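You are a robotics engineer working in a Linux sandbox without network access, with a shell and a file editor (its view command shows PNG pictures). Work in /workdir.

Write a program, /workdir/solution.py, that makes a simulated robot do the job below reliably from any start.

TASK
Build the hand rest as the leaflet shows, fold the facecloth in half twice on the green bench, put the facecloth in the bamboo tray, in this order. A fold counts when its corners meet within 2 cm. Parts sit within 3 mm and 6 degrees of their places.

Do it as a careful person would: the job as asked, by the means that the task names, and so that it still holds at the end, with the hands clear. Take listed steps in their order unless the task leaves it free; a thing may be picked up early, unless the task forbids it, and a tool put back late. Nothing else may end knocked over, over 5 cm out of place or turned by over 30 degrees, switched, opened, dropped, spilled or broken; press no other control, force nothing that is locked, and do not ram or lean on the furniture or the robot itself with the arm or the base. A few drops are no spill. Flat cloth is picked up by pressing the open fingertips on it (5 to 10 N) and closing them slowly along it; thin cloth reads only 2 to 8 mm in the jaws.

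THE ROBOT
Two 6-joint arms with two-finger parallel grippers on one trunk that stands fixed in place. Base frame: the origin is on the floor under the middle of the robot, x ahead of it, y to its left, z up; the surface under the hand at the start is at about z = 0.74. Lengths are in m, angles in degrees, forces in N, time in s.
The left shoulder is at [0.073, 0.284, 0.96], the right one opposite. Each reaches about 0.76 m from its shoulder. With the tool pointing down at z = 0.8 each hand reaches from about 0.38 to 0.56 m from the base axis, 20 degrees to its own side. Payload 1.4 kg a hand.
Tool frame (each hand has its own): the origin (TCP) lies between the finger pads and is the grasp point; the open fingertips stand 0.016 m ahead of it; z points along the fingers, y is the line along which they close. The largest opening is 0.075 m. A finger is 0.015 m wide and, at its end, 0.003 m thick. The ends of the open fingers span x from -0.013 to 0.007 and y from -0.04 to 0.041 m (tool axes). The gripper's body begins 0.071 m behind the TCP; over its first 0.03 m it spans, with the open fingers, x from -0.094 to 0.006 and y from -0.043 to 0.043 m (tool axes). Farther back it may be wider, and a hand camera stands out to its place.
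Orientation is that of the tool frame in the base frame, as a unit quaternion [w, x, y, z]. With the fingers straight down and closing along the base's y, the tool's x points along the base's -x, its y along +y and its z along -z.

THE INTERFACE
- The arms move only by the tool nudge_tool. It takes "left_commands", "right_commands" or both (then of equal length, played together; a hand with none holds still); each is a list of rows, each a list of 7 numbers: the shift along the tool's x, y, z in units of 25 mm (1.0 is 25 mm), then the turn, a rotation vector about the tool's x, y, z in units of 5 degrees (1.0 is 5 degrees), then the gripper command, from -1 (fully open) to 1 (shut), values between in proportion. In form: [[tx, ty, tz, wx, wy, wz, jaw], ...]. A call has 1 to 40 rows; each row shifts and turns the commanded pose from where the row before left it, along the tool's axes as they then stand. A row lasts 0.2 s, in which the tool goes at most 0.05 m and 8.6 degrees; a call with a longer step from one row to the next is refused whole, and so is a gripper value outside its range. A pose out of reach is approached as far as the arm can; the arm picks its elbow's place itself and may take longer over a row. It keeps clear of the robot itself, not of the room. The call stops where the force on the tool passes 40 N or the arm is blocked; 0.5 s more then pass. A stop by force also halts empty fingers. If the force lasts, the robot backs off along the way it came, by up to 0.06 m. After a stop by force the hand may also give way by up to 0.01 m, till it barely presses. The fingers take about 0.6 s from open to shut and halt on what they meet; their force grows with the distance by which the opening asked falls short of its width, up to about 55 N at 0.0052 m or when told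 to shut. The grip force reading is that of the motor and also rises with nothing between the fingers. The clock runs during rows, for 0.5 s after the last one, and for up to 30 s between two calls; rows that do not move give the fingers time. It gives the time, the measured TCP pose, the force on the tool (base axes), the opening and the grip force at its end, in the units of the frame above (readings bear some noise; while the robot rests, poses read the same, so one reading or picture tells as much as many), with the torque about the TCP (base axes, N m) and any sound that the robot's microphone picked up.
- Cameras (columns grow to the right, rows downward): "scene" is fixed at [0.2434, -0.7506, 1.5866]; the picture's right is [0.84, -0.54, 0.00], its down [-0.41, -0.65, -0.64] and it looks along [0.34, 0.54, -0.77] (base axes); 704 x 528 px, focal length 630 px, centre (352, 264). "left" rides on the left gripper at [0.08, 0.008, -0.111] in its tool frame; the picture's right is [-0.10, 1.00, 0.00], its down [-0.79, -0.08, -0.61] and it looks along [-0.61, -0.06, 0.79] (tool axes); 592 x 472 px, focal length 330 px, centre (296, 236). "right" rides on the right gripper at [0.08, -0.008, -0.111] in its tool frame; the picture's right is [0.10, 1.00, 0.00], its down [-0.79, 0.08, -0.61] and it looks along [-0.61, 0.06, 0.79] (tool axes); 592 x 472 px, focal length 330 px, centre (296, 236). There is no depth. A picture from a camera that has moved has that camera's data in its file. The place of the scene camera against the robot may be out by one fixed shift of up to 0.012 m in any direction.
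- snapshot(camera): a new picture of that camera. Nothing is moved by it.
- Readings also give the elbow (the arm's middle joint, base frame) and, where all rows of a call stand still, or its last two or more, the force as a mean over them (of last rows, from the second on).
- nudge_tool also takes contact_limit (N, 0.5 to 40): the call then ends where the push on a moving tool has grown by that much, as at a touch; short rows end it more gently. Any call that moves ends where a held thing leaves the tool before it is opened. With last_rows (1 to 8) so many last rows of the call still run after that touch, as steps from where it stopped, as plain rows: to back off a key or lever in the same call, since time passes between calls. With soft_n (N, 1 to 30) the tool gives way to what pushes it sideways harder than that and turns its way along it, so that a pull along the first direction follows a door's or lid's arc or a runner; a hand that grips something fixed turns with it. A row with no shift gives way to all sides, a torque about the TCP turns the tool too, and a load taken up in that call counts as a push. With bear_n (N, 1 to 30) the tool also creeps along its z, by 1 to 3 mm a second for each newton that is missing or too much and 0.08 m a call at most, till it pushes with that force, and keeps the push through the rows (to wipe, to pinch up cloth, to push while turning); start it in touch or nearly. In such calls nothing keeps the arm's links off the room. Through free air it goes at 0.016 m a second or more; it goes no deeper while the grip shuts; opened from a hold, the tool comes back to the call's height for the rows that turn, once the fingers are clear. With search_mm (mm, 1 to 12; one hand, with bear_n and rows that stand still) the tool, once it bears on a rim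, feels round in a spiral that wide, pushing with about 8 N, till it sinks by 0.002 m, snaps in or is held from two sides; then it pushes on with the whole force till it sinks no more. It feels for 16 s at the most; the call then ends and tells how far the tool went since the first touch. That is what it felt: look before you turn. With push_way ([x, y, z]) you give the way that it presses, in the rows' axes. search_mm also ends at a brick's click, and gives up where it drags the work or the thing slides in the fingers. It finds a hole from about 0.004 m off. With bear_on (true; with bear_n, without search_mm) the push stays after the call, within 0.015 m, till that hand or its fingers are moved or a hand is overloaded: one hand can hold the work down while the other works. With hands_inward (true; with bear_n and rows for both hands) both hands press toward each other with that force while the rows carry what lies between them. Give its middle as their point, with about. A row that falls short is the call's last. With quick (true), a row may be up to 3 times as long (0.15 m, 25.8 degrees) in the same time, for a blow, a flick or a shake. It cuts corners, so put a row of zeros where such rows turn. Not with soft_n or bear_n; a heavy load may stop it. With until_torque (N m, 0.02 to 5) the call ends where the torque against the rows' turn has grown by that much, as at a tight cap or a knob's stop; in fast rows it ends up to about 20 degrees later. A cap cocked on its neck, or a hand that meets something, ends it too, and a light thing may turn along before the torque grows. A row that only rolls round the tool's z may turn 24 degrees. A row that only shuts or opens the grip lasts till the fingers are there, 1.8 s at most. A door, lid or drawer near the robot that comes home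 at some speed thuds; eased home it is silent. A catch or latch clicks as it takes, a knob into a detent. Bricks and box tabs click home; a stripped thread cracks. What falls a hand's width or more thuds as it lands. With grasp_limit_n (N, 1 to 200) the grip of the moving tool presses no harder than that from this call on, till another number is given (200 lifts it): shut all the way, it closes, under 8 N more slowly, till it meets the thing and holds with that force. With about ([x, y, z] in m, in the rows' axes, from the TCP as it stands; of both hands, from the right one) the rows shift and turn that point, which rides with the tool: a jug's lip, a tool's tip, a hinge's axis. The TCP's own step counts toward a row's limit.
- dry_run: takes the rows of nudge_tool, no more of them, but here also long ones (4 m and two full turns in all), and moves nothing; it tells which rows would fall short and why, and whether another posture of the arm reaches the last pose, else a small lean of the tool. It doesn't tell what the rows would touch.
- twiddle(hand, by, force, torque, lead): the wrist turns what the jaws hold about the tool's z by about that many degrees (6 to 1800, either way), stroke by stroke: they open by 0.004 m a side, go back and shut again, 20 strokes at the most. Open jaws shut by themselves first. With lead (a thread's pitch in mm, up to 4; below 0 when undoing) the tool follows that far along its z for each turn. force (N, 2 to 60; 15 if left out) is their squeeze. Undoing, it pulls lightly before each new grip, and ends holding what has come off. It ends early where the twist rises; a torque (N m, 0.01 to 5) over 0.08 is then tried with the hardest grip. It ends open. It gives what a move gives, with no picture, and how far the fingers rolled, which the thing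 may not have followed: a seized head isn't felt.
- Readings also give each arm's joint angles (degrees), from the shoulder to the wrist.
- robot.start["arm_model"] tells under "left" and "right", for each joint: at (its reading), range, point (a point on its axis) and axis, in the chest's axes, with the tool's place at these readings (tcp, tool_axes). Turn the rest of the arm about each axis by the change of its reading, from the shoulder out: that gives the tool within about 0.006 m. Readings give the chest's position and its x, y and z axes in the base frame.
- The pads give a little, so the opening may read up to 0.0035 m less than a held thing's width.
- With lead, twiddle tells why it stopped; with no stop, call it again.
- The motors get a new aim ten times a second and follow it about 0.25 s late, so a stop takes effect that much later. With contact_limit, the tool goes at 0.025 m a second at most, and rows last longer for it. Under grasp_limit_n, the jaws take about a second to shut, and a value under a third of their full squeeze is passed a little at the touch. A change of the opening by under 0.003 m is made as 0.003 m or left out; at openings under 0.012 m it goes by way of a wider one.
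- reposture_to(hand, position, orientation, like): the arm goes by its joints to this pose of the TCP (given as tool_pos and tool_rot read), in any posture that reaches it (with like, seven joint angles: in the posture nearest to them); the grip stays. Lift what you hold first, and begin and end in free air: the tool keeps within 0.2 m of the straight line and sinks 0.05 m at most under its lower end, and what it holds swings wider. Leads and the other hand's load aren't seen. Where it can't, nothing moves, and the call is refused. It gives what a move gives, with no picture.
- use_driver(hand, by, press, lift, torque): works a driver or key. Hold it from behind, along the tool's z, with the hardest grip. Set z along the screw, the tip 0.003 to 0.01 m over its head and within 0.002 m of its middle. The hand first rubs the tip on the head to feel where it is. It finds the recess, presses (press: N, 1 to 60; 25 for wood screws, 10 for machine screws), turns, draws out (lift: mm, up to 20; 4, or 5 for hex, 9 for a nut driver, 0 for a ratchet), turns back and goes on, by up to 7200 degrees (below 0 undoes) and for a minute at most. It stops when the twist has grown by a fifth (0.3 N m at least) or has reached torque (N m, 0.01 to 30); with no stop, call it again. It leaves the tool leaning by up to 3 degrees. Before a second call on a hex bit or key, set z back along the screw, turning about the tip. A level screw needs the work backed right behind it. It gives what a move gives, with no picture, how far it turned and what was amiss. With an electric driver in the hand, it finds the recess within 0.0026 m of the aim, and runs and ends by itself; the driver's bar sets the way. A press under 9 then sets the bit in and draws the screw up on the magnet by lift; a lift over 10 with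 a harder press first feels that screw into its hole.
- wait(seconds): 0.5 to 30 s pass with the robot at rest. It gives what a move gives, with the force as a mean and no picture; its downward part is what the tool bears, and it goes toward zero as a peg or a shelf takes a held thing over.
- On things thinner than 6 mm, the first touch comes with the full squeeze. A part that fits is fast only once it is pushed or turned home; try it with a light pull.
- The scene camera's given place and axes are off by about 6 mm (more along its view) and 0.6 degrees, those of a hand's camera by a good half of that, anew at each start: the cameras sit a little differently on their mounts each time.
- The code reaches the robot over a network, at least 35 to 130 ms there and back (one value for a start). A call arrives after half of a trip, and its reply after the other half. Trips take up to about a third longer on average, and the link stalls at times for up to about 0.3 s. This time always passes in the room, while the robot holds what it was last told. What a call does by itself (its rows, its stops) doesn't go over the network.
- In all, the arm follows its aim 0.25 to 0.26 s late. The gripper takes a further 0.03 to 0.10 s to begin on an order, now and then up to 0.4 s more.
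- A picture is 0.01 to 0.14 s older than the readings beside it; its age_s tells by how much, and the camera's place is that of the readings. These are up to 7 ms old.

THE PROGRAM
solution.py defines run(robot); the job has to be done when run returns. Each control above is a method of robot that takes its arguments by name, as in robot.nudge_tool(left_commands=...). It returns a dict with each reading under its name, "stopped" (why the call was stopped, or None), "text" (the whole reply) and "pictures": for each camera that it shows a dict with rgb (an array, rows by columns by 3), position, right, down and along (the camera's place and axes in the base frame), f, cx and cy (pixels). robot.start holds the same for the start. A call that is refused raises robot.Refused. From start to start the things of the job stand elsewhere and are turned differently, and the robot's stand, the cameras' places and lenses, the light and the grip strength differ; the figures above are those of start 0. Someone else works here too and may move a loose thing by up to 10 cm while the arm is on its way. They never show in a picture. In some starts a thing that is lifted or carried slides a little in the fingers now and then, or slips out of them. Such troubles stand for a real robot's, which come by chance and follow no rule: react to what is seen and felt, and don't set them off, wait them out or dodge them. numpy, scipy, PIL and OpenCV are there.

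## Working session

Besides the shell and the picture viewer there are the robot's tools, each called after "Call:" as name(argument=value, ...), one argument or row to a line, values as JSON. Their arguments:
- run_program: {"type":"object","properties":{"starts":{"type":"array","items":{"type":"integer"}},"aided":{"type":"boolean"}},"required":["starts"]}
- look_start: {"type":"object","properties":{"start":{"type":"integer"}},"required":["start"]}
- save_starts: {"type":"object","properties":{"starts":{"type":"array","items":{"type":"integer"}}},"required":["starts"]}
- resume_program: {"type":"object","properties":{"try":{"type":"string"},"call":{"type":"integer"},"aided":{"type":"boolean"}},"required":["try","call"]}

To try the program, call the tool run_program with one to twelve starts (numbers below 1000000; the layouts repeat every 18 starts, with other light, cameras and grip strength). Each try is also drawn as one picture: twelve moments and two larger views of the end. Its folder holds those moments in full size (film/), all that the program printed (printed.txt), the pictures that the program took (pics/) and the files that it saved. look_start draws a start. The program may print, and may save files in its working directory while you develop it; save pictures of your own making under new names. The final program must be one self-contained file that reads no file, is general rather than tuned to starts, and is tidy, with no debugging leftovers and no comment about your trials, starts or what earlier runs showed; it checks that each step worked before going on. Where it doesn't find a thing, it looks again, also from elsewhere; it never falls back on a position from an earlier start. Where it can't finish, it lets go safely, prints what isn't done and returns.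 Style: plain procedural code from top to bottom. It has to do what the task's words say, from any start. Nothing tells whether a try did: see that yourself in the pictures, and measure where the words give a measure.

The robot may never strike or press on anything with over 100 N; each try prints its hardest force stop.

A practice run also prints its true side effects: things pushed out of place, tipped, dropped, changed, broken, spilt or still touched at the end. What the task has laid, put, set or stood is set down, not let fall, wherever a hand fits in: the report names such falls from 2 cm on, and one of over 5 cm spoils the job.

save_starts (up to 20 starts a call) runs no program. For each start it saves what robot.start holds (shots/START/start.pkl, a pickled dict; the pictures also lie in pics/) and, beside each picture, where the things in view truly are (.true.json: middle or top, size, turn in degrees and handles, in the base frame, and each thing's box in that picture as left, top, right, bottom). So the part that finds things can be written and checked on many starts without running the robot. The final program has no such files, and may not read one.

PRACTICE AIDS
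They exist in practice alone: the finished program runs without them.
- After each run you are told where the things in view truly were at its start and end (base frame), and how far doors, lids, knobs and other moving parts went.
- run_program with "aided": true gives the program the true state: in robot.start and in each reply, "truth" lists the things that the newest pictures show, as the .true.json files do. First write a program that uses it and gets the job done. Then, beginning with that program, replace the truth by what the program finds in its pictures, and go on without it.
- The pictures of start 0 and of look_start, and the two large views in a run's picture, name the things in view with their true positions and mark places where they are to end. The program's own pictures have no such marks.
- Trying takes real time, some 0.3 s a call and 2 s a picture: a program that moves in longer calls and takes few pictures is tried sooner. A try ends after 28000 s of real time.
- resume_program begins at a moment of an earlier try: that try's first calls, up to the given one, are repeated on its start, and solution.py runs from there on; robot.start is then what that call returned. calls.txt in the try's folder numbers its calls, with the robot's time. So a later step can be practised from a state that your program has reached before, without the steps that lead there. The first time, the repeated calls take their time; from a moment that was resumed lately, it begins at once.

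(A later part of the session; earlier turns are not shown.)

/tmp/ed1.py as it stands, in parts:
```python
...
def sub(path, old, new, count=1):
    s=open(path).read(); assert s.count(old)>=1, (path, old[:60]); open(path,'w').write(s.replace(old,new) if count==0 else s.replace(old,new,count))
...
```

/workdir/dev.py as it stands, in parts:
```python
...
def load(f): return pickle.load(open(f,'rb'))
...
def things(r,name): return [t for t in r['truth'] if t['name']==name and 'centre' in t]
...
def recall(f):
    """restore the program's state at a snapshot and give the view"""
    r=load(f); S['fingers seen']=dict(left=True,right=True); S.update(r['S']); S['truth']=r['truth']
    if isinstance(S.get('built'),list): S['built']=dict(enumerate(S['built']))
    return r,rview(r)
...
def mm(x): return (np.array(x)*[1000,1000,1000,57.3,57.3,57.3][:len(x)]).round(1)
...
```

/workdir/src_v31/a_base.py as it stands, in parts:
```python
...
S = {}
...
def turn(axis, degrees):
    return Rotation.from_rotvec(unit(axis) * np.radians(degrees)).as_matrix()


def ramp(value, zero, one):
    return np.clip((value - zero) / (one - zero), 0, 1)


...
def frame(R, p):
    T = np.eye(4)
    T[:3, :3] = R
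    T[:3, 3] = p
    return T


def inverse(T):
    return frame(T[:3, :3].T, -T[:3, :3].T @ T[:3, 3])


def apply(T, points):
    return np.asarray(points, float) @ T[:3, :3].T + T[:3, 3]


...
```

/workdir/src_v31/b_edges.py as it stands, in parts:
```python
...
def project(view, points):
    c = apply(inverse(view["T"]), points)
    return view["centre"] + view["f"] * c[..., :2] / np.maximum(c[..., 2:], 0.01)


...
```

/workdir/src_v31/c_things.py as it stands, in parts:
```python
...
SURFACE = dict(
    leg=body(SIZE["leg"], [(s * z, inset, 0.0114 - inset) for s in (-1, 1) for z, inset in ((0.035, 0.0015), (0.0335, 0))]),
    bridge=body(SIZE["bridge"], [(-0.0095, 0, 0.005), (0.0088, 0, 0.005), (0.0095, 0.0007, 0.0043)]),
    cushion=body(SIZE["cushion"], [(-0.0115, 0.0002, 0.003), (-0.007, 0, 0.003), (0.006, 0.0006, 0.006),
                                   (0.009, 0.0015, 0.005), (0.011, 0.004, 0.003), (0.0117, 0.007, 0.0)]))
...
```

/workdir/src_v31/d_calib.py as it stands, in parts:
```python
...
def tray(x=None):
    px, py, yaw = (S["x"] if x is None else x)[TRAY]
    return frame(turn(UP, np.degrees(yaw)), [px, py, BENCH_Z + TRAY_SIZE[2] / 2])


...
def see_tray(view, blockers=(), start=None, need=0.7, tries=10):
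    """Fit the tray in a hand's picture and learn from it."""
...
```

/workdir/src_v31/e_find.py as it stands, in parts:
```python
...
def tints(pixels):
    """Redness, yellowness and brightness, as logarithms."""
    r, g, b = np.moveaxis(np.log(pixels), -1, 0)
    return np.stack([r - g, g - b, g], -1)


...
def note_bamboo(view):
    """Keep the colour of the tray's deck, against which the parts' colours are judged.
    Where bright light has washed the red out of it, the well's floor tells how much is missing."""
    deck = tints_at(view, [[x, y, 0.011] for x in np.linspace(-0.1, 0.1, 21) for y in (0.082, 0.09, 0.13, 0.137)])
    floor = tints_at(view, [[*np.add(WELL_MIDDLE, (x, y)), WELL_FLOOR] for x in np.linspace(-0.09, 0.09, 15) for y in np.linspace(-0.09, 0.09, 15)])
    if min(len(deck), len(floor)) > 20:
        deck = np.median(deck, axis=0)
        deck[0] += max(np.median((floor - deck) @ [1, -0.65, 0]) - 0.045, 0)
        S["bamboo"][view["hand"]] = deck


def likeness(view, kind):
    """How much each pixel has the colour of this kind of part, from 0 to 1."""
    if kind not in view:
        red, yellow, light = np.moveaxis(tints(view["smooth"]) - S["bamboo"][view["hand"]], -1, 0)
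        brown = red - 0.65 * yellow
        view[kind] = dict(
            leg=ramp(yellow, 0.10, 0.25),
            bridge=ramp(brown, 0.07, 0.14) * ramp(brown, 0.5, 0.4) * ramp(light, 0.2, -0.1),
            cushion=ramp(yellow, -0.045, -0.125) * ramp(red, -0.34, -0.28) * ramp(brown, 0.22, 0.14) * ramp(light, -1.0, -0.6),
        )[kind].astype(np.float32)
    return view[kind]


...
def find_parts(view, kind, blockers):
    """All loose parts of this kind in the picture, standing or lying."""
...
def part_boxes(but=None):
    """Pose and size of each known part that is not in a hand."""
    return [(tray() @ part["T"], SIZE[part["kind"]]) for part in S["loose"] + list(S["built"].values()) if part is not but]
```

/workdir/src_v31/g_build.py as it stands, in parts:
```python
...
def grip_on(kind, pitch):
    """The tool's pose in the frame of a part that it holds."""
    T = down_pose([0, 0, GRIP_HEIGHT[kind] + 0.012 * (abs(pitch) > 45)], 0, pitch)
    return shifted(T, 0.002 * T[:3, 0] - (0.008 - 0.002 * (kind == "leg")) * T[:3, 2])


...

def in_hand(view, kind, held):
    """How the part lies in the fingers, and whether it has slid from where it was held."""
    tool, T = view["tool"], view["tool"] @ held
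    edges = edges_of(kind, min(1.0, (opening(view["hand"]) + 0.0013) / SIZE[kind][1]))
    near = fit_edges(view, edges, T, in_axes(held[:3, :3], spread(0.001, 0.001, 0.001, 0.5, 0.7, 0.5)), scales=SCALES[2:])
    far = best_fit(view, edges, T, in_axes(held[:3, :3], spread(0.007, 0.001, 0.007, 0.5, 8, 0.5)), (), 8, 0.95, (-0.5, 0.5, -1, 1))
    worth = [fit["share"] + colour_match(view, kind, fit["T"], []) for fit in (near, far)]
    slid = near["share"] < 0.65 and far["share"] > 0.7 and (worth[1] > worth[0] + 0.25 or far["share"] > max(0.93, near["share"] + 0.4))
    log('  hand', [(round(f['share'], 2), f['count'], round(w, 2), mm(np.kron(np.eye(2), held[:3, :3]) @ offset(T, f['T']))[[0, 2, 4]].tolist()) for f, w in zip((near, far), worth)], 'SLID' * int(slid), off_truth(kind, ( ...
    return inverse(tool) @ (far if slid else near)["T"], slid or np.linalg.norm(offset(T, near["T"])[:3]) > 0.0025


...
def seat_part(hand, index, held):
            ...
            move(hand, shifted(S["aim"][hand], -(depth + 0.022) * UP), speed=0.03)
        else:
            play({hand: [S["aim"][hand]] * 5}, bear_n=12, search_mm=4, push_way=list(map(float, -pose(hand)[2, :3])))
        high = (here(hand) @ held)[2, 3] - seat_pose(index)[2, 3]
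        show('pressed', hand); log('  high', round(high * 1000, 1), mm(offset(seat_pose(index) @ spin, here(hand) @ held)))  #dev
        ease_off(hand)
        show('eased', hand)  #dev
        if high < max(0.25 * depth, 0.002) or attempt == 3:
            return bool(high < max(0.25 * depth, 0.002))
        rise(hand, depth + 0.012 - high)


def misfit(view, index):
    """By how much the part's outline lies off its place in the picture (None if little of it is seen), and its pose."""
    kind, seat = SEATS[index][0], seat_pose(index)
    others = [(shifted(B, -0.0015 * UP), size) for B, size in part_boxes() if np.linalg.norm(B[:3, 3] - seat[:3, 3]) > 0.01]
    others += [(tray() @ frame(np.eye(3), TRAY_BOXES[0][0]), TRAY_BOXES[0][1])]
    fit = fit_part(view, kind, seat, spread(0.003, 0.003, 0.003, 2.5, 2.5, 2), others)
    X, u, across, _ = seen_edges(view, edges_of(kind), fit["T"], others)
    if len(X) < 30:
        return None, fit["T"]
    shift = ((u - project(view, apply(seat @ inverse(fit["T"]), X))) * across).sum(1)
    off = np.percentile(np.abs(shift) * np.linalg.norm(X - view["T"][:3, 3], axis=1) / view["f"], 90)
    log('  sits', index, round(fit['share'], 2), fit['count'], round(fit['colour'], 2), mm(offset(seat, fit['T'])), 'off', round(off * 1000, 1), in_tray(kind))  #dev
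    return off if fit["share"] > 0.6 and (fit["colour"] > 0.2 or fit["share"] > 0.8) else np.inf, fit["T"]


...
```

View /workdir/pics/a.png

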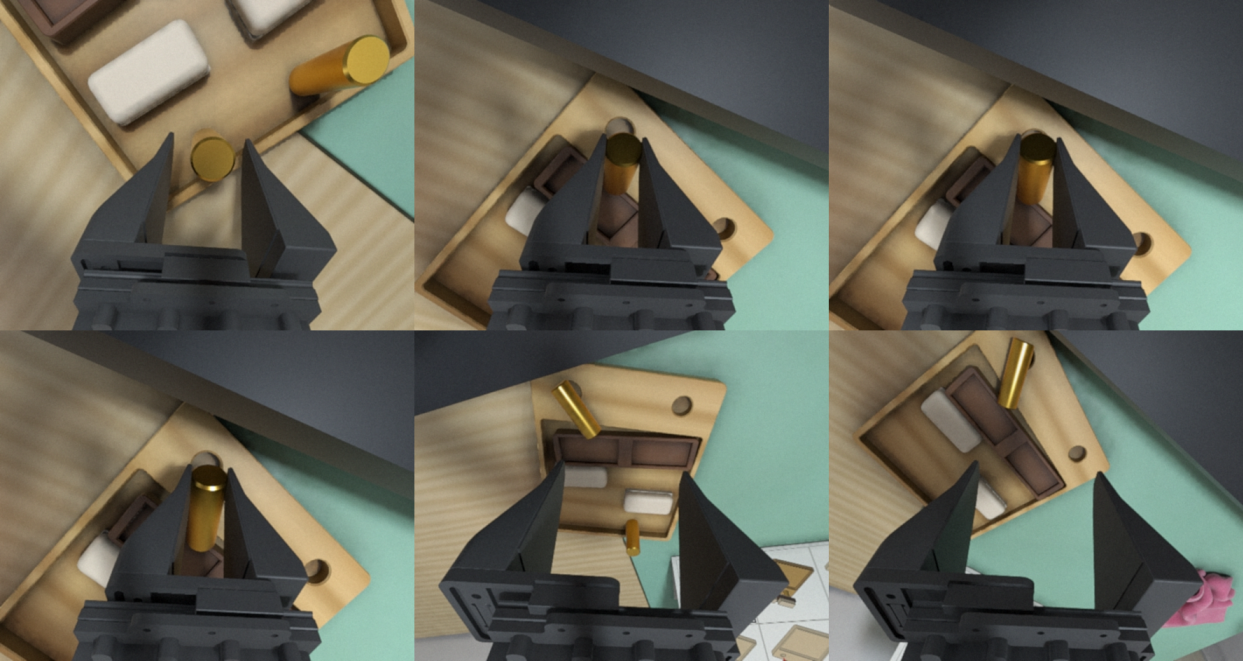

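```bash
cd /workdir; cat src/j_stow.py; python3 exp/s15.py 070 | cut -c1-230
```

```text
# ---------------------------------------------------------------- the folded cloth into the tray

# The packet is pinched at its open side, HOLD from the far edge, with the fingers closing at a SLANT to that side: the top layer,
# which slips outward in a pinch, then also slips ahead, where it is short. GRIP: where the fingertips then are, from the packet's middle.
# SKEW: by how much the packet turns as it is laid. Its path: how far before the end and how high the hold is.
HOLD, SLANT, GRIP, SKEW = 0.022, 35, (0.039, -0.043), 10
STOW_PATH = ((0.17, 0.21), (0.17, 0.175), (0.15, 0.145), (0.115, 0.113), (0.075, 0.077), (0.032, 0.04), (0, 0.014))
PLEAT = dict(PINCH, width=0.07, tilt=0, draw=0, force=10, most=0.04)


def well():
    return tray() @ frame(np.eye(3), [*WELL_MIDDLE, WELL_FLOOR])


def plan_stow(hand):
    """The best of the four ways for the packet to lie in the well: the way on and the stops that lay it out there."""
    plans = []
    for quarter in range(0, 360, 90):
        G = well() @ frame(turn(UP, quarter), 0)
        onward = way(heading_of(G[:3, 0]) - SKEW - 46)
        for pitch, roll in ((pitch, roll) for pitch in range(-15, 31, 5) for roll in (15, 5)):
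            stops = [(apply(G, [*GRIP, z]) - s * onward, heading_of(G[:3, 0]) - SKEW + SLANT, pitch, roll) for s, z in STOW_PATH]
            poses = [leaning(hand, *stop) for stop in stops[1::2] + stops[-1:]]
            flaps = np.array([p + s * np.cross(UP, onward) - 0.09 * UP for p, *_ in stops[:4] for s in (-0.08, -0.04, 0.04, 0.08)])
            cost = abs(pitch - 10) + 2 * (15 - roll) + 3 * np.degrees(np.linalg.norm(offset(poses[-1], down_pose(*stops[-1]))[3:]))
            cost += 1500 * max(0, 0.015 - gap_to(flaps, *rest_box())) + 15 * max(0, 5 - min(slack(hand, T) for T in poses))
            cost += 3 * max(0, *[abs(wrap(heading - heading_of(p - S["arm"][hand]["base"]))) - 105 for p, heading, *_ in stops])
            poses.append(shifted(poses[-1], 0.02 * onward))
            cost += 3000 * max(0, 0.018 - min(gap_to(apply(T, gripper_points(0.04)), *rest_box()) for T in poses))
            plans.append((cost, onward, stops))
    log('  stow', hand, [round(min(p[0] for p in plans[k:k + 20])) for k in (0, 20, 40, 60)], np.round(min(plans, key=lambda plan: plan[0])[2][0][1:]))  #dev
    return min(plans, key=lambda plan: plan[0])[1:]


def plan_hold(hand, corners, hold=None):
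    """Cost and pose of the pinch at the packet's open side, and the tool's heading and pitch in it."""
    ahead = axes_of(corners)[0]
    heading, hold = heading_of(ahead) + SLANT, corners[1] - HOLD * ahead if hold is None else hold
    cost, T = plan_pinch(hand, hold, way(heading + 90), 0, 0, ALL_LAYERS, toward=way(heading))
    return cost, T, heading, np.degrees(np.arcsin(T[:3, 2] @ way(heading)))


def find_hold(view, F):
    """Where the picture shows the place on the packet's open side at which it is to be held; F: a frame at its far right corner.
    The far edge is seen by its upper layers."""
    low, high = cloth_in(chart(view)), cloth_in(chart(view, CLOTH_Z + 3 * LAYER))
    side, far = low and border(low, F, -90, -0.075, -0.02), high and border(high, F, 0, 0.02, 0.08)
    log('  hold', side and mm(side[:1]), side and round(side[1]), far and mm(far[:1]), far and round(far[1]))  #dev
    if not side:
        return None
    at = (far[0] - 0.04 * np.tan(np.radians(far[1])) if far else 0) - HOLD
    return apply(F, [at, at * np.tan(np.radians(side[1])) - side[0], 0])


def take_packet(hand, corners):
    """Pinch all layers at the packet's open side and lift it part way; gives the tool's heading and pitch, or None if a layer stays behind."""
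    ahead, left = axes_of(corners)
    hold = find_hold(hover(hand, plan_hold(hand, corners)[1]), frame(turn(UP, heading_of(ahead)), corners[1]))
    cost, T, heading, pitch = plan_hold(hand, corners, hold)
    log('  seize', hand, round(min(cost, 999)), round(pitch))  #dev
    if hold is None or cost > 200:
        return None
    if pinch(hand, T, way(heading + 90), ALL_LAYERS):
        cshow('pinched'); snap(hand, 'pinched')  #dev
        low, start = S["aim"][hand], tips(here(hand))
        carry({hand: [(start + s * (left - ahead) + z * UP, heading, pitch, 15) for s, z in ((0.01, 0.035), (0.04, 0.085))]}, 0.08)
        bared = [hold + a * ahead + b * left for a in (-0.015, -0.005, 0.005) for b in (0.01, 0.02, 0.03)]
        left_behind = sample(chart(look(hand)), cells(bared), nearest=True) == PINK
        log('  UNDER', ''.join(map(str, 1 * left_behind)), opening(hand)); cshow('raised')  #dev
        if opening(hand) > ALL_LAYERS["least"] and left_behind.mean() < 0.3:
            return heading, pitch
        move(hand, low, speed=0.06)
    return let_go([hand], ahead - left, 0.0)


def swing_over(hand, start, end, hanging):
    """Carry hanging cloth of this length from one stop to another, higher where the hand rest is in the way."""
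    base, path = S["arm"][hand]["base"], []
    over_rest = beyond(np.linspace(start[0], end[0], 20), *rest_box()).min() < 0.07
    first, last = ([wrap(heading - heading_of(p - base)), *lean] for p, heading, *lean in (start, end))
    for p, (swing, *lean) in zip(np.linspace(start[0], end[0], 7), np.linspace(first, last, 7)):
        p[2] = max(p[2], BENCH_Z + hanging + 0.13) if over_rest else p[2]
        path.append((p, heading_of(p - base) + swing, *lean))
    return carry({hand: [start] + path}, 0.1)


def drawn_in(hand, p, radius):
    """The place p, taken toward the arm's base till it lies within this radius of it."""
    out = (p - S["arm"][hand]["base"]) * [1, 1, 0]
    return p - max(0, np.linalg.norm(out) - radius) * unit(out)


def stow(hand, cloth):
    """Lift the packet, take it over and lay it out in the well; gives where it then lies."""
    park(other(hand))
    overview(hand)
    onward, stops = plan_stow(hand)
    cloth = fetch(cloth, lambda corners: plan_hold(hand, corners)[0], 8)
    park(other(hand))
    held = take_packet(hand, box_of(cloth))
    if held is None:
        return cloth["middle"]
    top = drawn_in(hand, (tips(here(hand)) + 0.05 * way(held[0] + 100)) * [1, 1, 0] + (BENCH_Z + 0.22) * UP, 0.5)
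    swing_over(hand, (top, *held, 15), stops[0], 0.17)
    log('  lifted', opening(hand)); cshow('hang')  #dev
    carry({hand: stops}, 0.07)
    log('  laid', opening(hand), mm(tips(here(hand)) - stops[-1][0])); cshow('laid'); snap(hand, 'held')  #dev
    let_go([hand], onward, 0.0)
    S["laid"] = stops[-1][1] + SKEW - SLANT
    return well()[:3, 3]


def in_well(cloth):
    return beyond(cloth["outline"], well(), WELL_SIZE).max() < 0.009


def over_tray(cloth):
    return beyond(cloth["outline"], tray(), TRAY_SIZE).min() < 0


def slip_in(hand, cloth):
    """Slide a packet that lies on the well's rim into the well; gives where it then lies."""
    shift = well()[:3, 3] - box_of(cloth).mean(0)
    start = cloth["middle"] + 0.02 * unit(shift)
    log('SLIP', mm(shift))  #dev
    pull(hand, start, start + shift, 5)
    return well()[:3, 3]


def take_back(hand, cloth):
    """Pinch up a pleat of a cloth that lies on the tray and lay it out on the bench, turned as it lay before; gives where it then lies."""
    park(other(hand))
    spot, heading = spot_on(cloth, well()[:3, 3], 0.04) * [1, 1, 0] + (well()[2, 3] + 2 * LAYER) * UP, S["laid"] + SLANT
    T = leaning(hand, spot, heading)
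    travel(hand, shifted(T, 0.05 * UP), width=PLEAT["width"], speed=0.25)
    log('TAKE BACK', spot)  #dev
    if not pinch(hand, T, T[:3, 1], dict(PLEAT, above=spot[2] - BENCH_Z)):
        let_go([hand])
        return cloth["middle"]
    square = in_order(target_for(box_of(cloth), 0))
    near, middle = (square[0] + square[3]) / 2, square.mean(0)
    carry({hand: [(spot + 0.15 * UP, heading)]})
    swing_over(hand, (drawn_in(hand, spot + 0.33 * UP, 0.42), heading), (near + 0.33 * UP, SLANT), 0.25)
    cshow('hang')  #dev
    carry({hand: [(near + s * (middle - near) + z * UP, SLANT) for s, z in ((0.1, 0.2), (0.5, 0.11), (1, 0.025))]})
    let_go([hand], width=0.06)
    return middle
216
  folded @1081 ( 15   4) ( 14   4) ( -2   3) s17 h7 FIT 163 157 10 10 17 16 3
  fetched@1116 ( 15   4) ( 14   3) ( -2   3) s17 h1
  stowed @1173 ( 18   2) ( 21  -1) (  9 -14) s18 h-122 o0.0091 right 0 10 000000000  [-11.] [-10.5 -3.7 -3. ] -5 -117  FIT 167 158 16 12 17 13 11
217
  folded @ 618 ( 10   5) ( 15   0) (  1   3) s14 h-1 FIT 157 153 5 21 15 15 0
  fetched@ 642 ( 11   5) ( 16   0) (  2   2) s14 h-24
219
  folded @ 760 ( 15  -1) ( -6  -6) (  2   8) s22 h13 FIT 152 154 8 31 25 21 13
  fetched@ 784 ( 14  -1) ( -8  -8) (  1   8) s24 h4
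220

221
  folded @ 570 ( 13  -1) ( 16   3) ( -9  -2) s26 h9 FIT 163 158 8 12 25 24 9
  fetched@ 597 ( 13   0) ( 16   3) (-10  -2) s28 h-9
  folded @1046 (  9   2) ( 13   6) ( -4   8) s18 h-3 FIT 165 148 4 6 21 21 3
223
  folded @ 713 ( 12   5) ( 18   0) ( -4  10) s25 h6 FIT 162 154 7 12 23 23 2
  fetched@ 738 ( 12   5) ( 17   0) ( -4   9) s24 h-2
  folded @ 968 ( 12  14) ( 14  23) (  3  18) s19 h0 FIT 155 148 5 21 15 9 11
  fetched@1007 ( 13  12) ( 14  22) (  2  16) s18 h-14
  stowed @1059 ( 20   7) ( 23  14) ( 10  -7) s25 h-52 o0.0085 right 0 10 000000000  [15.7] [-31.8 13. -3. ] -8 -43  FIT 164 167 15 12 17 11 12
  stowed @1079 ( 21   7) ( 23  16) (  5 -14) s36 h-54 o0.0085 right 0 10 000000000  [13.6] [-26.8 13. -3. ] -9 -43  FIT 165 168 16 20 28 18 21
  stowed @1100 ( 20   8) ( 23  16) (  1 -17) s41 h-55 o0.0085 right 0 10 000000000  [11.9] [-23.3 12.4 -3. ] -9 -43  FIT 163 170 20 24 36 23 27
  stowed @1121 ( 20   7) ( 23  15) (  0 -18) s41 h-55 o0.0085 right 0 10 000000000  [11.6] [-22.7 12.4 -3. ] -11 -43  FIT 163 168 16 24 35 22 27
224
  folded @ 612 ( 11   6) ( 19   1) (  8  -5) s13 h22 FIT 158 158 6 19 16 11 11
  fetched@ 638 ( 12   4) ( 17  -2) (  3 -10) s16 h2
226
  folded @ 546 ( 12   2) ( 11   7) ( -2   9) s14 h5 FIT 166 152 7 10 17 17 -0
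  fetched@ 583 ( 12   1) ( 13   7) ( -2   7) s16 h-5
  stowed @ 640 ( 17  -4) ( 24  -2) (  9 -16) s20 h-116 o0.009 right 0 10 000000000  [3.9] [-20.1 5. -3. ] -12 -105  FIT 168 158 19 14 22 15 16
227

228

229

230
  folded @ 537 ( 11   0) (  9  16) ( -5  10) s16 h-2 FIT 162 148 3 8 15 15 2
  fetched@ 569 ( 12   0) ( 10  15) ( -6   7) s18 h-11
  stowed @ 623 ( 16  -7) ( 20   7) (  3 -16) s29 h-108 o0.0086 right 0 10 000000000  [18.] [-33.5 3.1 -3. ] -13 -96  FIT 168 157 13 11 19 15 12
  stowed @ 643 ( 16  -6) ( 21   8) (  2 -22) s36 h-111 o0.0086 right 0 10 000000000  [12.6] [-24.8 4.3 -3. ] -14 -96  FIT 167 157 14 18 25 17 19
  stowed @ 663 ( 17  -6) ( 21   7) (  1 -27) s40 h-112 o0.0086 right 0 10 000000000  [10.4] [-20.9 3.7 -3. ] -15 -96  FIT 165 160 17 20 28 19 20
  stowed @ 684 ( 17  -6) ( 21   7) (  1 -27) s40 h-111 o0.0086 right 0 10 000000000  [9.8] [-20.5 4. -3. ] -15 -96  FIT 165 159 17 20 29 19 21
  folded @1077 (  6  -9) (  5  -3) (-21  11) s31 h14 FIT 159 149 12 8 36 35 6
```

```bash
cd /workdir; cat > /tmp/e1.py <<'E'
exec(open('/tmp/ed1.py').read())
sub('src/e_find.py','''        S["bamboo"][view["hand"]] = deck
''','''        S["bamboo"][view["hand"]] = deck, max(np.percentile(floor[:, 1], 75) - deck[1], 0)
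''')
sub('src/e_find.py','''    """Keep the colour of the tray's deck, against which the parts' colours are judged.
''','''    """Keep the colour of the tray's deck, against which the parts' colours are judged, and how much yellower its well is.
''')
sub('src/e_find.py','''        red, yellow, light = np.moveaxis(tints(view["smooth"]) - S["bamboo"][view["hand"]], -1, 0)
''','''        deck, yellower = S["bamboo"][view["hand"]]
        red, yellow, light = np.moveaxis(tints(view["smooth"]) - deck, -1, 0)
''')
sub('src/e_find.py','leg=ramp(yellow, 0.10, 0.25)','leg=ramp(yellow - yellower, 0.10, 0.25)')
sub('src/g_build.py','''def in_hand(view, kind, held):
    """How the part lies in the fingers, and whether it has slid from where it was held."""
    tool, T = view["tool"], view["tool"] @ held
''','''def pivoted(view, held):
    """How a leg lies in the fingers if its colour in the picture shows it to have swung far round between them, else None."""
    votes = (2 * likeness(view, "leg") - 1) * view["free"]

    def cover(swung):
        shape = np.zeros(votes.shape, np.uint8)
        cv2.fillConvexPoly(shape, cv2.convexHull(project(view, apply(view["tool"] @ swung, SURFACE["leg"])).astype(np.int32)), 1)
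        return votes[shape > 0].sum()
    pinch_point = frame(np.eye(3), [-0.002, 0, 0.007])
    options = [(angle, pinch_point @ frame(turn([0, 1, 0], angle), [x, 0, z]) @ inverse(pinch_point) @ held)
               for angle in range(-70, 71, 7) for x in (-0.004, 0, 0.004) for z in (0, 0.005, 0.01)]
    covers = np.array([cover(swung) for _, swung in options])
    slight = max(value for value, (angle, _) in zip(covers, options) if abs(angle) < 10)
    log('  pivot', options[covers.argmax()][0], round(covers.max()), round(slight))  #dev
    return options[covers.argmax()][1] if covers.max() > 1.2 * slight + 100 else None


def in_hand(view, kind, held):
    """How the part lies in the fingers, and whether it has slid from where it was held."""
    swung = pivoted(view, held) if kind == "leg" else None
    held = held if swung is None else swung
    tool, T = view["tool"], view["tool"] @ held
''')
sub('src/g_build.py','''    slid = near["share"] < 0.65 and far["share"] > 0.7 and (worth[1] > worth[0] + 0.25 or far["share"] > max(0.93, near["share"] + 0.4))
''','''    slid = near["share"] < 0.65 and far["share"] > 0.7 and (worth[1] > worth[0] + 0.25 or far["share"] > max(0.93, near["share"] + 0.4))
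    slid = slid or swung is not None
''')
sub('src/g_build.py','''            return bool(high < max(0.25 * depth, 0.002))
''','''            return bool(-0.006 < high < max(0.25 * depth, 0.002))
''')
sub('src/g_build.py','''    return off if fit["share"] > 0.6 and (fit["colour"] > 0.2 or fit["share"] > 0.8) else np.inf, fit["T"]
''','''    coloured = fit["colour"] > 0.6 if kind == "leg" else fit["colour"] > 0.2 or fit["share"] > 0.8
    return off if fit["share"] > 0.6 and coloured else np.inf, fit["T"]
''')
E
python3 /tmp/e1.py
grep -h "sits [01]" runs/0[456][0-9]_*/log.txt runs/070_*/log.txt | sed 's/.*sits//' | awk '$4<0.75' | cut -c1-150 | head -20
cat > /tmp/t228.py <<'E'
exec(open('/workdir/dev.py').read())
L=[]
def log(*a): L.append(a)
def fixb():
    for h,b in list(S['bamboo'].items()):
        if not isinstance(b,tuple): S['bamboo'][h]=(b,0.03)
res=[]
import time
for d in sorted(glob.glob('runs/0[67][069]_start*')):
  for f in sorted(glob.glob(d+'/snap_0[01]*tray_view*')):
    r=load(f); h=r['cam']
    if h=='scene' or not 0.02<r['now'][h+'_opening']<0.026: continue
    r,v=recall(f); fixb(); see_tray(v,part_boxes())
    ls=things(r,'brass leg')
    if not ls: continue
    t=min(ls,key=lambda t:np.linalg.norm(np.array(t['centre'])-v['tool'][:3,3]))
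    if np.linalg.norm(np.array(t['centre'])-v['tool'][:3,3])>0.05: continue
    if t['tilt']<8: T=frame(np.eye(3),t['centre']); held=inverse(v['tool'])@T
    elif '227' in d: held=inverse(grip_on('leg',25)) if 0 else min([inverse(grip_on('leg',p)) for p in (25,-25)],key=lambda H:-abs((v['tool']@H)[2,2]))
    else: print('tilted',f,t['tilt']); continue
    t0=time.time(); sw=pivoted(v,held); dt=time.time()-t0
    res.append((L[-1][2]/(1.2*L[-1][3]+100)))
    if sw is not None or t['tilt']>=8:
        H,sl=in_hand(v,'leg',held); T=v['tool']@H
        print(f[5:30],t['tilt'],L[-2] if len(L)>1 else '',mm(T[:3,3]-t['centre']),round(np.degrees(np.arccos(abs(T[2,2])))),round(dt,2))
print(len(res),np.percentile(res,[50,90,95,100]))
E
python3 /tmp/t228.py
```

```text
 1 0.84 73 0.51 [-1.4  0.6  0.  -0.   2.2 -0. ] off 1.9 [([70.7, 111.1, 31.0], -78, 0), ([-69.3, 111.9, 31.0], 41, 0)]
 1 0.9 74 0.46 [-1.1  0.3  0.   0.1  1.3 -0. ] off 1.6 [([71.8, 111.1, 31.0], 73, 0), ([-68.1, 112.5, 31.0], -35, 0)]
 1 0.89 75 0.48 [ 0.8  0.3 -0.4  0.4 -2.9  0. ] off 1.8 [([71.8, 111.1, 31.0], -77, 0), ([-68.1, 112.5, 31.0], -16, 0)]
 1 0.53 71 0.18 [ 0.8 -5.2  1.8 -3.3  2.2  0.1] off 6.3 [([-69.9, 111.4, 31.0], -16, 0), ([76.1, 86.5, 23.0], 13, 88)]
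 1 0.86 73 0.51 [-1.6  0.4 -0.1 -0.   1.9  0. ] off 2.1 [([70.7, 111.1, 31.0], -63, 0), ([-69.1, 110.9, 31.0], 56, 0)]
 1 0.92 73 0.53 [-1.5  0.3  0.1  0.   1.9 -0. ] off 2.1 [([70.7, 111.1, 31.0], -60, 0), ([-69.1, 110.9, 31.0], 59, 0)]
 0 0.43 75 0.21 [ 3.1 -3.7  0.5 -0.1 -0.8  0. ] off 6.0 [([-60.3, 93.2, 23.0], 39, 90), ([41.4, -115.9, 31.0], 0, 0)]
 0 0.85 80 0.49 [-0.4  2.3  1.4  1.4 -0.3  0.1] off 2.3 [([-60.3, 93.2, 23.0], 39, 90), ([41.4, -115.9, 31.0], 0, 0)]
 0 0.47 77 0.23 [-5.7 -0.8  2.7  2.   1.2  0. ] off 6.4 [([-60.3, 93.2, 23.0], 39, 90), ([70.4, 111.5, 31.0], 0, 0)]
 1 0.85 74 0.53 [-1.5  1.1  0.2  0.4  1.9  0.1] off 2.1 [([70.8, 111.0, 31.0], -75, 0), ([-68.0, 111.5, 31.0], -16, 0)]
066_start187/snap_005_rig 1 ('  pivot', -70, 532, -88) [35.1 -5.2 -9.3] 68 0.04
066_start187/snap_006_rig 1 ('  pivot', -70, 718, 463) [34.4 -4.3 -7.2] 60 0.04
066_start188/snap_005_rig 0 ('  pivot', -70, 1673, 1019) [ 20.1 -31.2 -27.3] 77 0.04
066_start188/snap_006_rig 0 ('  pivot', -70, 298, -2016) [ 22.2 -43.  -24.6] 50 0.04
066_start188/snap_010_rig 1 ('  pivot', -42, -3322, -4816) [ 10.   -3.1 -19.3] 33 0.04
066_start188/snap_011_rig 1 ('  pivot', -42, -3164, -4586) [  8.9  -2.3 -13.8] 33 0.04
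066_start188/snap_012_rig 1 ('  pivot', -42, -3151, -4533) [ 12.9  -2.7 -11.5] 36 0.04
066_start192/snap_010_rig 1 ('  pivot', -35, 464, 171) [  0.8  -3.2 -14.1] 21 0.04
066_start192/snap_011_rig 1 ('  pivot', -35, 393, 77) [ -2.3  -3.2 -11.7] 37 0.04
066_start192/snap_012_rig 0 ('  pivot', -42, 372, 88) [11.5 -1.8  9.9] 38 0.04
066_start192/snap_013_rig 1 ('  pivot', -42, 99, -238) [ 4.8 -1.  -0.3] 53 0.04
066_start192/snap_014_rig 0 ('  pivot', -35, 756, 529) [17.2 -1.8 -0.9] 39 0.04
066_start192/snap_015_rig 0 ('  pivot', -35, 448, 170) [16.  -2.2  0.8] 38 0.04
tilted runs/069_start200/snap_016_right_tray_view.pkl 25
tilted runs/069_start200/snap_017_right_tray_view.pkl 28
tilted runs/069_start200/snap_018_right_tray_view.pkl 32
069_start206/snap_005_rig 1 ('  pivot', -70, 905, -582) [ 28.6 -31.7 -22.6] 68 0.04
069_start206/snap_006_rig 1 ('  pivot', -70, 502, -1494) [ 29.3 -34.2 -20.9] 70 0.04
069_start206/snap_007_rig 0 ('  pivot', -70, 932, -720) [ 26.3 -28.7 -24.5] 56 0.04
069_start206/snap_008_rig 0 ('  pivot', -70, 832, -771) [ 29.3 -32.3 -19.5] 74 0.03
069_start206/snap_009_rig 0 ('  pivot', -70, 822, -1005) [ 27.3 -29.9 -19.4] 61 0.04
069_start206/snap_013_rig 0 ('  pivot', -35, -2349, -3658) [  7.2  -3.1 -12.1] 33 0.04
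069_start206/snap_014_rig 1 ('  pivot', -35, -2535, -3889) [  9.1  -2.1 -14.3] 28 0.04
069_start206/snap_015_rig 1 ('  pivot', -35, -2520, -3829) [ 13.5  -3.1 -17.1] 29 0.04
069_start211/snap_007_rig 1 ('  pivot', 28, 3647, 2660) [ -4.4   2.4 -28.3] 27 0.04
069_start211/snap_008_rig 1 ('  pivot', 28, 3692, 2677) [ -8.1   1.8 -32.2] 30 0.04
069_start211/snap_009_rig 1 ('  pivot', 28, 3829, 2843) [ -9.5   2.  -22.7] 33 0.04
070_start216/snap_006_rig 1 ('  pivot', -28, 83, -340) [11.  -7.8  7.9] 27 0.04
070_start221/snap_010_rig 3 ('  pivot', -21, -301, -582) [ 5.7 22.  -4.5] 27 0.04
070_start221/snap_011_rig 2 ('  pivot', -21, -444, -721) [ 7.  23.5 -4.8] 32 0.04
070_start221/snap_012_rig 2 ('  pivot', -28, -455, -843) [ 7.2 22.  -1.1] 34 0.04
070_start227/snap_005_rig 36 ('  pivot', 0, 2654, 2654) [-24.4  -7.2  11.6] 5 0.04
070_start227/snap_006_rig 40 ('  pivot', 0, 2783, 2783) [-27.3  -6.7  14.2] 3 0.04
070_start227/snap_007_rig 46 ('  pivot', 0, 2625, 2625) [-28.9  -7.4  10.9] 1 0.04
070_start227/snap_008_rig 52 ('  pivot', -70, 2585, 2577) [-30.7  -8.1   9.1] 5 0.04
070_start227/snap_009_rig 55 ('  pivot', -70, 2710, 2634) [-33.3 -10.3   8.3] 3 0.04
070_start227/snap_010_rig 55 ('  pivot', -70, 2705, 2628) [-30.6  -8.6   7.9] 3 0.04
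070_start228/snap_010_rig 1 ('  pivot', -49, 18, -660) [ 4.  -2.   1.6] 54 0.04
070_start228/snap_011_rig 1 ('  pivot', -49, -20, -640) [ 5.2 -2.   0.2] 54 0.04
070_start228/snap_012_rig 0 ('  pivot', -49, 282, -75) [ 7.6 -4.4  2. ] 54 0.04
070_start228/snap_013_rig 1 ('  pivot', -49, 138, -258) [ 7.8 -2.9 -2.3] 55 0.04
070_start228/snap_014_rig 1 ('  pivot', -49, 10, -533) [ 1.9 -2.1 -0.3] 53 0.04
070_start229/snap_008_rig 0 ('  pivot', 21, 3141, 2435) [-11.7  -0.2 -18.9] 23 0.04
070_start229/snap_009_rig 0 ('  pivot', 28, 3441, 2531) [-13.2   1.6 -22.7] 18 0.04
070_start229/snap_010_rig 0 ('  pivot', 28, 3792, 2794) [-11.1   2.3 -24.8] 23 0.04
243 [ 0.8143  0.8587  1.0383 28.2   ]
```

```bash
cd /workdir; cat > exp/s26.py <<'E'
import re,glob,sys,numpy as np
for run in sys.argv[1:]:
  for d in sorted(glob.glob(f'runs/{run}_start*')):
    t=open(d+'/log.txt').read()
    m=re.search(r'locate \w+ \S+ \d+',t)
    import pickle
    fs=sorted(glob.glob(d+'/snap_002_*'))
    r=pickle.load(open(fs[0],'rb'))
    yaw=np.degrees(r['S']['x'][2]) if 0 else [q['yaw'] for q in r['truth'] if 'tray' in q['name'] and 'yaw' in q][0]
    prev=''
    lines=t.split('\n')
    for i,l in enumerate(lines):
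        if ' OUT ' in l and not any('SLIP' in x for x in lines[max(0,i-12):i]):
            n=[float(x) for x in re.findall(r'-?\d+\.?\d*',l.split('OUT')[1])]
            st=[x for x in lines[:i] if '  stow ' in x][-1]; sz=[x for x in lines[:i] if '  seize ' in x][-1]; la=[x for x in lines[:i] if '  laid ' in x][-1]
            q=np.radians(yaw-n[-1]); c,s=np.cos(q),np.sin(q)
            print(d[5:], 'out',n[0],'G',np.round([c*n[1]-s*n[2],s*n[1]+c*n[2]]),'turn',n[-2],'quarter',round(n[-1]-yaw)%360, st.split('stow')[1].split('] ')[0].split()[0], st.split('] ')[-1], sz.split('seize')[1], la.split('laid')[1])
E
python3 exp/s26.py 066 069 070; grep -n "FIT packet" runs/070_start217/log.txt runs/070_start224/log.txt | head -6; for s in 228 229 224 219; do echo == $s; grep "FIT\|TRUTH folded" runs/070_start$s/log.txt | cut -c1-170 | awk '!s[$0]++' | head -12; done
```

```text
066_start180 out 6.1 G [-14.  12.] turn 12.0 quarter 114 right [-92.  25.  15.]  right 10 30  0.0082 [ 3.1 -2.   8.3]
066_start181 out -2.1 G [-5. 19.] turn -6.0 quarter 295 right [-44.  10.  15.]  right 1 10  0.0085 [4.2 0.3 5.9]
066_start182 out -14.3 G [ 5. 12.] turn -2.0 quarter 295 right [21. 10. 15.]  right 0 10  0.0087 [-5.6  4.2  2.8]
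066_start183 out -2.1 G [-2. 21.] turn -5.0 quarter 115 right [-73.  25.  15.]  right 0 20  0.0077 [5.  4.  5.5]
066_start184 out 5.1 G [-10.  29.] turn -3.0 quarter 294 right [-59.  10.  15.]  right 0 10  0.0095 [ 7.7  9.3 -0.4]
066_start185 out -1.6 G [-11.   9.] turn -5.0 quarter 114 right [88. 25. 15.]  right 5 25  0.008 [ -6.5 -10.9   7.9]
066_start187 out 4.8 G [-17.  16.] turn 7.0 quarter 115 right [-18.  25.  15.]  right 10 30  0.0085 [-5.1 -2.2  8.3]
066_start188 out -2.2 G [ 7. 24.] turn -3.0 quarter 114 right [17. 25. 15.]  right 0 20  0.0082 [-5.6 10.2  1.3]
066_start192 out 5.3 G [ 3. 27.] turn -2.0 quarter 295 right [-64.  10.  15.]  right 5 15  0.0084 [11.2  3.5  5.7]
066_start194 out 10.7 G [-8. 23.] turn -7.0 quarter 115 right [-71.  25.  15.]  right 5 25  0.0066 [ 3.5 -0.5  0.8]
069_start198 out -9.4 G [5. 5.] turn -13.0 quarter 89 right [-92.  25.  15.]  right 5 25  0.0085 [9.4 0.4 7.4]
069_start199 out 7.7 G [ 3. 25.] turn -9.0 quarter 270 right [-44.  10.  15.]  right 6 15  0.008 [11.3  4.   6. ]
069_start200 out -10.4 G [ 3. -1.] turn 11.0 quarter 270 right [21. 15. 15.]  right 10 25  0.0085 [-2.1  5.2  3. ]
runs/070_start217/log.txt:246:[ 618.6] FIT packet [157.2 153.4   5.6] [21.2 15.5] [165.7 170.2] gap [15.5  0.6]
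runs/070_start217/log.txt:247:[ 618.6] FIT packet [157.2 153.4   5.6] [21.2 15.5] [165.7 170.2] gap [15.5  0.6]
runs/070_start224/log.txt:246:[ 612.4] FIT packet [158.1 158.1   6. ] [19.6 16.5] [168.1 169.1] gap [11.5 11.7]
runs/070_start224/log.txt:247:[ 612.4] FIT packet [158.1 158.1   6. ] [19.6 16.5] [168.1 169.1] gap [11.5 11.7]
== 228
[ 555.7] TRUTH folded open 0.5 top 0.764 [[667, 80, 743], [370, 67, 746], [395, 114, 764], [683, 158, 759]] sides [297, 56, 291, 81] 
[ 555.7] FIT strip [301.2 130.4  20.3] [40.5 35.9] [334.4 151.4] gap [35.7  3.6]
[ 799.2] TRUTH folded open 0.52 top 0.764 [[323, 41, 743], [616, 52, 746], [629, 54, 751], [342, 30, 747]] sides [293, 14, 288, 22] 
[ 799.2] FIT strip [308.5 146.7  16.3] [ 3.4 23.8] [312.  152.6] gap [18.  15.6]
[ 882.7] FIT strip [280.4 268.1  11.4] [25.   6.8] [298.9 295.3] gap [ 6.6 -1.6]
[1021.6] TRUTH folded open 0.52 top 0.768 [[361, 45, 755], [340, 48, 751], [631, 63, 744], [652, 65, 747]] sides [22, 291, 21, 292] 
[1021.6] FIT strip [315.3 144.9  12.6] [ 5.8 23.1] [318.1 147.3] gap [22.2  6.6]
== 229
[ 946.7] TRUTH folded open 0.53 top 0.765 [[617, 62, 743], [632, 56, 754], [355, -35, 747], [337, -31, 747]] sides [20, 292, 18, 295] 
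[ 946.7] FIT strip [308.  150.1  20. ] [ 1.6 19.9] [312.3 160.5] gap [15.9 11.9]
[1026.3] FIT strip [295.6 292.7   6.3] [9.5 0. ] [300.6 300.8] gap [0. 0.]
[1101.8] TRUTH folded open 0.53 top 0.758 [[359, -33, 751], [634, 64, 748], [622, 59, 743], [345, -31, 743]] sides [292, 14, 291, 16] 
[1101.8] FIT strip [306.  151.8  20.5] [ 5.7 18.3] [310.2 162.7] gap [13.9 11.9]
== 224
[ 540.4] TRUTH folded open 0.53 top 0.759 [[660, 135, 744], [368, 96, 744], [384, 99, 751], [672, 140, 756]] sides [295, 18, 291, 18] 
[ 540.4] FIT strip [308.8 143.5   5.3] [ 8.2 14. ] [314.  148.6] gap [13.9  1.8]
[ 612.4] TRUTH folded open 0.28 top 0.775 [[584, 154, 743], [594, 152, 767], [601, 163, 760], [592, 164, 754]] sides [26, 15, 11, 17] 
[ 612.4] FIT packet [158.1 158.1   6. ] [19.6 16.5] [168.1 169.1] gap [11.5 11.7]
[ 721.2] FIT strip [292.1 278.3  13. ] [23.2  0. ] [303.9 299.4] gap [0. 0.]
[ 798.7] TRUTH folded open 0.51 top 0.767 [[655, 95, 744], [637, 95, 743], [341, 85, 744], [366, 71, 749]] sides [18, 296, 29, 290] 
[ 798.7] FIT strip [311.6 147.3  20.8] [ 8.2 31.4] [315.6 151.5] gap [27.6 14.9]
[ 914.6] FIT strip [288.1 279.9  12. ] [20.5  0. ] [304.  299.5] gap [0. 0.]
[ 992.4] TRUTH folded open 0.53 top 0.762 [[637, 119, 750], [356, 86, 754], [330, 105, 743], [620, 118, 744]] sides [283, 34, 290, 18] 
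[ 992.4] FIT strip [306.9 145.9  22.6] [ 5.1 30.2] [313.3 155. ] gap [20.7 21.9]
[1072.7] FIT strip [289.5 281.   13.5] [14.8  0. ] [304.8 298.5] gap [0. 0.]
[1150.5] TRUTH folded open 0.51 top 0.761 [[627, 115, 750], [622, 118, 744], [333, 88, 743], [355, 64, 753]] sides [8, 291, 34, 277] 
== 219
[ 540.8] TRUTH folded open 0.52 top 0.76 [[611, 19, 749], [326, -50, 747], [309, -42, 743], [601, 11, 743]] sides [293, 19, 297, 14] 
[ 540.8] FIT strip [310.2 147.4  15.1] [ 4.9 22.1] [313.9 153.2] gap [18.  12.8]
[ 620.0] FIT strip [294.2 292.2   8.6] [9.3 2.6] [301.7 300.9] gap [ 2.2 -1.4]
[ 695.0] TRUTH folded open 0.52 top 0.763 [[606, 9, 756], [592, 3, 743], [301, -23, 743], [319, -31, 751]] sides [20, 292, 21, 290] 
[ 695.0] FIT strip [310.9 146.5  15.5] [ 3.2 20.2] [314.7 153.9] gap [17.  10.9]
[ 760.2] TRUTH folded open 0.29 top 0.788 [[562, 14, 748], [562, 5, 743], [557, -3, 759], [577, 7, 746]] sides [10, 19, 26, 17] 
[ 760.2] FIT packet [152.5 154.4   8. ] [31.  25.4] [169.3 181.1] gap [21.3 13.8]
[ 954.6] FIT packet [116.2 186.3  57.2] [39.  0.] [200.8 210.3] gap [0. 0.]Traceback (most recent call last):
  File "/workdir/exp/s26.py", line 15, in <module>
    st=[x for x in lines[:i] if '  stow ' in x][-1]; sz=[x for x in lines[:i] if '  seize ' in x][-1]; la=[x for x in lines[:i] if '  laid ' in x][-1]
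                                                                                                          ~~~~~~~~~~~~~~~~~~~~~~~~~~~~~~~~~~~~~~~~^^^^
IndexError: list index out of range
```

```bash
cd /workdir; cp src_v31/g_build.py src/g_build.py; cat > /tmp/e2.py <<'E'
exec(open('/tmp/ed1.py').read())
sub('src/g_build.py','''            return bool(high < max(0.25 * depth, 0.002))
''','''            return bool(-0.006 < high < max(0.25 * depth, 0.002))
''')
sub('exp/s26.py',"for x in lines[max(0,i-12):i]):","for x in lines[max(0,i-12):i]) and any('  laid ' in x for x in lines[max(0,i-14):i]):")
E
python3 /tmp/e2.py; python3 exp/s26.py 069 070; cat > /tmp/t222.py <<'E'
exec(open('/workdir/dev.py').read())
for k in (2,3,5):
    r,v=recall(glob.glob(f'runs/070_start220/snap_{k:03d}_*')[0]); S['loose']=[]; see_tray(v,[]); note_bamboo(v)
    print(S['bamboo'],[mm(apply(inverse(tray()),T[:3,3])) for T in find_parts(v,'leg',[])])
E
python3 /tmp/t222.py; python3 exp/s15.py 069 | grep -v "^$" | cut -c1-150 | head -60
```

```text
069_start198 out -9.4 G [5. 5.] turn -13.0 quarter 89 right [-92.  25.  15.]  right 5 25  0.0085 [9.4 0.4 7.4]
069_start199 out 7.7 G [ 3. 25.] turn -9.0 quarter 270 right [-44.  10.  15.]  right 6 15  0.008 [11.3  4.   6. ]
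069_start200 out -10.4 G [ 3. -1.] turn 11.0 quarter 270 right [21. 15. 15.]  right 10 25  0.0085 [-2.1  5.2  3. ]
069_start201 out -10.7 G [-8.  2.] turn 11.0 quarter 90 right [-73.  25.  15.]  right 5 25  0.008 [8.2 5.8 1.1]
069_start202 out -15.8 G [-4. 10.] turn 2.0 quarter 269 right [-59.  10.  15.]  right 1 10  0.0087 [3.  5.4 3. ]
069_start204 out -12.2 G [ 11. -10.] turn 0.0 quarter 271 right [ 8. 10. 15.]  right 15 25  0.0097 [1.3 2.8 6.3]
069_start206 out 0.7 G [-13.  14.] turn 17.0 quarter 89 right [17. 25. 15.]  right 20 40  0.0091 [-1.5 20.2 -0.2]
069_start207 out -10.8 G [-3. 15.] turn 1.0 quarter 91 right [-47.  25.  15.]  right 10 30  0.0083 [8.1 9.7 4.4]
069_start208 out 7.4 G [-19.   5.] turn 15.0 quarter 90 right [-80.  25.  15.]  right 15 35  0.009 [16.4  5.7  2.1]
069_start213 out -4.5 G [ 3. 14.] turn -12.0 quarter 89 right [-38.  10.   5.]  right 1 10  0.0078 [6.  1.3 6.3]
069_start214 out -10.8 G [-6.  6.] turn 8.0 quarter 269 right [-67.  10.  15.]  right 10 20  0.0078 [14.1  3.8  4.1]
070_start216 out -11.0 G [-4. 10.] turn -5.0 quarter 89 right [-92.  25.  15.]  right 0 10  0.0084 [11.1  4.8  1.7]
070_start223 out 15.7 G [13. 32.] turn -8.0 quarter 90 right [-18.  25.  15.]  right 0 10  0.0082 [7.7 3.  2.3]
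070_start226 out 3.9 G [ 5. 20.] turn -12.0 quarter 90 right [-80.  25.  15.]  right 0 10  0.009 [14.3  3.8  3.3]
070_start230 out 18.0 G [ 4. 33.] turn -13.0 quarter 91 right [-71.  25.  15.]  right 0 10  0.0083 [16.8  8.   4.3]
{'right': (array([0.0742, 0.1595, 5.5837], dtype=float32), np.float32(0.15880942))} [array([  40.2, -115.4,   31. ]), array([ -49.5, -115.3,   31.1])]
{'right': (array([0.065 , 0.1496, 5.5828], dtype=float32), np.float32(0.18713367))} [array([ -49.1, -115.3,   30.5]), array([  40.1, -116.4,   31. ])]
{'right': (array([0.1103, 0.2171, 5.5838], dtype=float32), np.float32(0.1087476))} [array([ -48.9, -115.3,   30.8]), array([  40.5, -115.6,   30.9])]
198
  folded @ 607 ( 13   3) ( 22   5) (  6  14) s18 h12 FIT 162 148 5 20 13 12 -5
  stowed @ 665 ( 23  -4) ( 42 -16) ( 27 -29) s40 h-127 o0.0092 right 5 25 000000000  [-9.4] [-4.9 4.9 -3. ] -13 -117  CUT FIT 178 152 12 15 21 16 13
199
  folded @ 663 ( 13   0) ( 22  15) (  6  13) s17 h9 FIT 161 151 5 20 18 17 7
  fetched@ 698 ( 13   0) ( 23  13) (  4  10) s19 h-8
  stowed @ 756 ( 17  -1) ( 35   1) ( 15  -5) s21 h-73 o0.008 right 6 15 000000000  [7.7] [25.2 -2.5 -3. ] -9 -69  FIT 171 151 10 10 22 19 10
  stowed @ 776 ( 17  -1) ( 34   1) ( 14  -4) s21 h-73 o0.008 right 6 15 000000000  [4.5] [24.6 -0.7 -3. ] -7 -69  FIT 170 156 13 10 23 20 10
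200
  folded @ 680 ( 13   6) ( 12  11) (  2   5) s14 h-4 FIT 160 153 6 18 7 7 3
  stowed @ 738 ( 21   1) ( 25   4) ( 12  -6) s21 h8 o0.0087 right 10 25 000000000  [-10.4] [-0.7 -3.4 -3. ] 11 -4  FIT 163 154 12 10 21 14 15
201
  folded @ 594 (  5  -5) ( -3 -10) (-22  13) s31 h6 FIT 159 155 12 10 10 9 4
  stowed @ 639 (  6  -2) ( -3  -8) (-18  11) s25 h13 o0.0073 right 0 20   [266.7] [ 27.9 -267.3 -3. ] 22 0  FIT 153 156 12 18 10 8 5
  stowed @ 699 ( 10  -6) (  6 -11) ( -7   3) s20 h-87 o0.0084 right 5 25 000000000  [-10.7] [-1.6 -8.3 -3. ] 11 -98  FIT 158 159 19 7 20 19 6
202
  folded @ 594 (  9   2) (  5  16) ( -4   8) s14 h-4 FIT 158 149 4 7 12 12 0
  fetched@ 630 (  8   2) (  5  15) ( -8   5) s16 h-17
  fetched@ 653 (  9   2) (  5  15) ( -8   5) s16 h-16
  stowed @ 708 ( 12   0) ( 12   5) (  1  -7) s16 h-81 o0.0089 right 1 10 000000000  [-15.8] [10. 4. -3.] 2 -84  FIT 165 158 11 8 17 13 10
204
  folded @ 542 (  6 -14) ( 20 -22) (  5 -15) s17 h24 FIT 156 154 9 11 13 12 2
  fetched@ 575 (  7 -15) ( 20 -22) (  5 -16) s17 h15
  stowed @ 626 ( -1 -10) (  4 -19) ( -7 -23) s25 h20 o0.0084 right 15 25 001001001  [499.7] [511.4 195.2 -3. ] 40 0  FIT 154 158 7 21 28 16 22
  stowed @ 680 (  3 -21) ( 12 -34) (  6 -41) s42 h-16 o0.0103 right 15 25 000000000  [-12.2] [-10.3 -10.9 -3. ] 0 -17  FIT 154 152 14 6 6 6 -0
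206
  folded @ 762 ( 11   6) ( 14  15) (  0  17) s17 h3 FIT 163 148 4 9 13 12 5
  stowed @ 815 ( 19  -2) ( 30  -1) ( 16  -2) s20 h8 o0.0091 right 20 40 000000000  [0.7] [-14.3 -12.9 -3. ] 17 -8  FIT 161 159 12 5 13 12 5
207
  folded @ 775 ( 14  -2) (  9   0) ( -3   3) s15 h11 FIT 160 152 8 16 13 13 4
  stowed @ 833 ( 25 -11) ( 19 -18) ( 12 -30) s32 h-74 o0.0086 right 10 30 000000000  [-10.8] [-14.8 -3.2 -3. ] 1 -72  FIT 161 158 12 13 27 16 21
208
  folded @ 517 ( 10  -1) (  6   4) ( -4   4) s11 h7 FIT 161 153 7 8 14 14 -1
  stowed @ 574 ( 30 -23) ( 35 -23) ( 28 -29) s41 h-88 o0.0092 right 15 35 000000000  [7.4] [ -5.2 -19.3 -3. ] 15 -105  FIT 157 156 9 9 13 7 11
  stowed @ 595 ( 30 -23) ( 35 -24) ( 29 -30) s42 h-89 o0.0092 right 15 35 000000000  [7.] [ -3.5 -18.1 -3. ] 16 -105  FIT 158 155 9 11 13 7 11
  stowed @ 617 ( 30 -23) ( 34 -24) ( 28 -30) s41 h-89 o0.0092 right 15 35 000000000  [6.7] [ -3.3 -18.1 -3. ] 16 -105  FIT 157 155 11 11 11 7 9
  stowed @ 638 ( 30 -23) ( 35 -24) ( 28 -30) s41 h-89 o0.0092 right 15 35 000000000  [6.9] [ -2.8 -17.4 -3. ] 15 -105  FIT 157 155 11 12 15 9 12
211
213
  folded @ 606 ( 13   4) ( 28   9) ( 11  10) s17 h0 FIT 162 146 3 12 17 17 2
  fetched@ 641 ( 12   4) ( 27   9) (  7   7) s19 h-18
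  stowed @ 696 ( 18   0) ( 33   5) ( 16  -3) s19 h-70 o0.0081 right 1 10 000000000  [-4.5] [-14. 3.2 -3. ] -12 -63  CUT FIT 173 146 8 17 21 18 11
214
  folded @ 543 (  8   0) (  8   5) ( -9  13) s19 h0 FIT 161 148 7 9 19 19 -0
  stowed @ 604 ( 18 -11) ( 26 -13) (  9 -20) s22 h-85 o0.009 right 10 20 000000000  [-10.8] [ 6.1 5.6 -3. ] 8 -92  FIT 172 154 16 11 21 19 10
```

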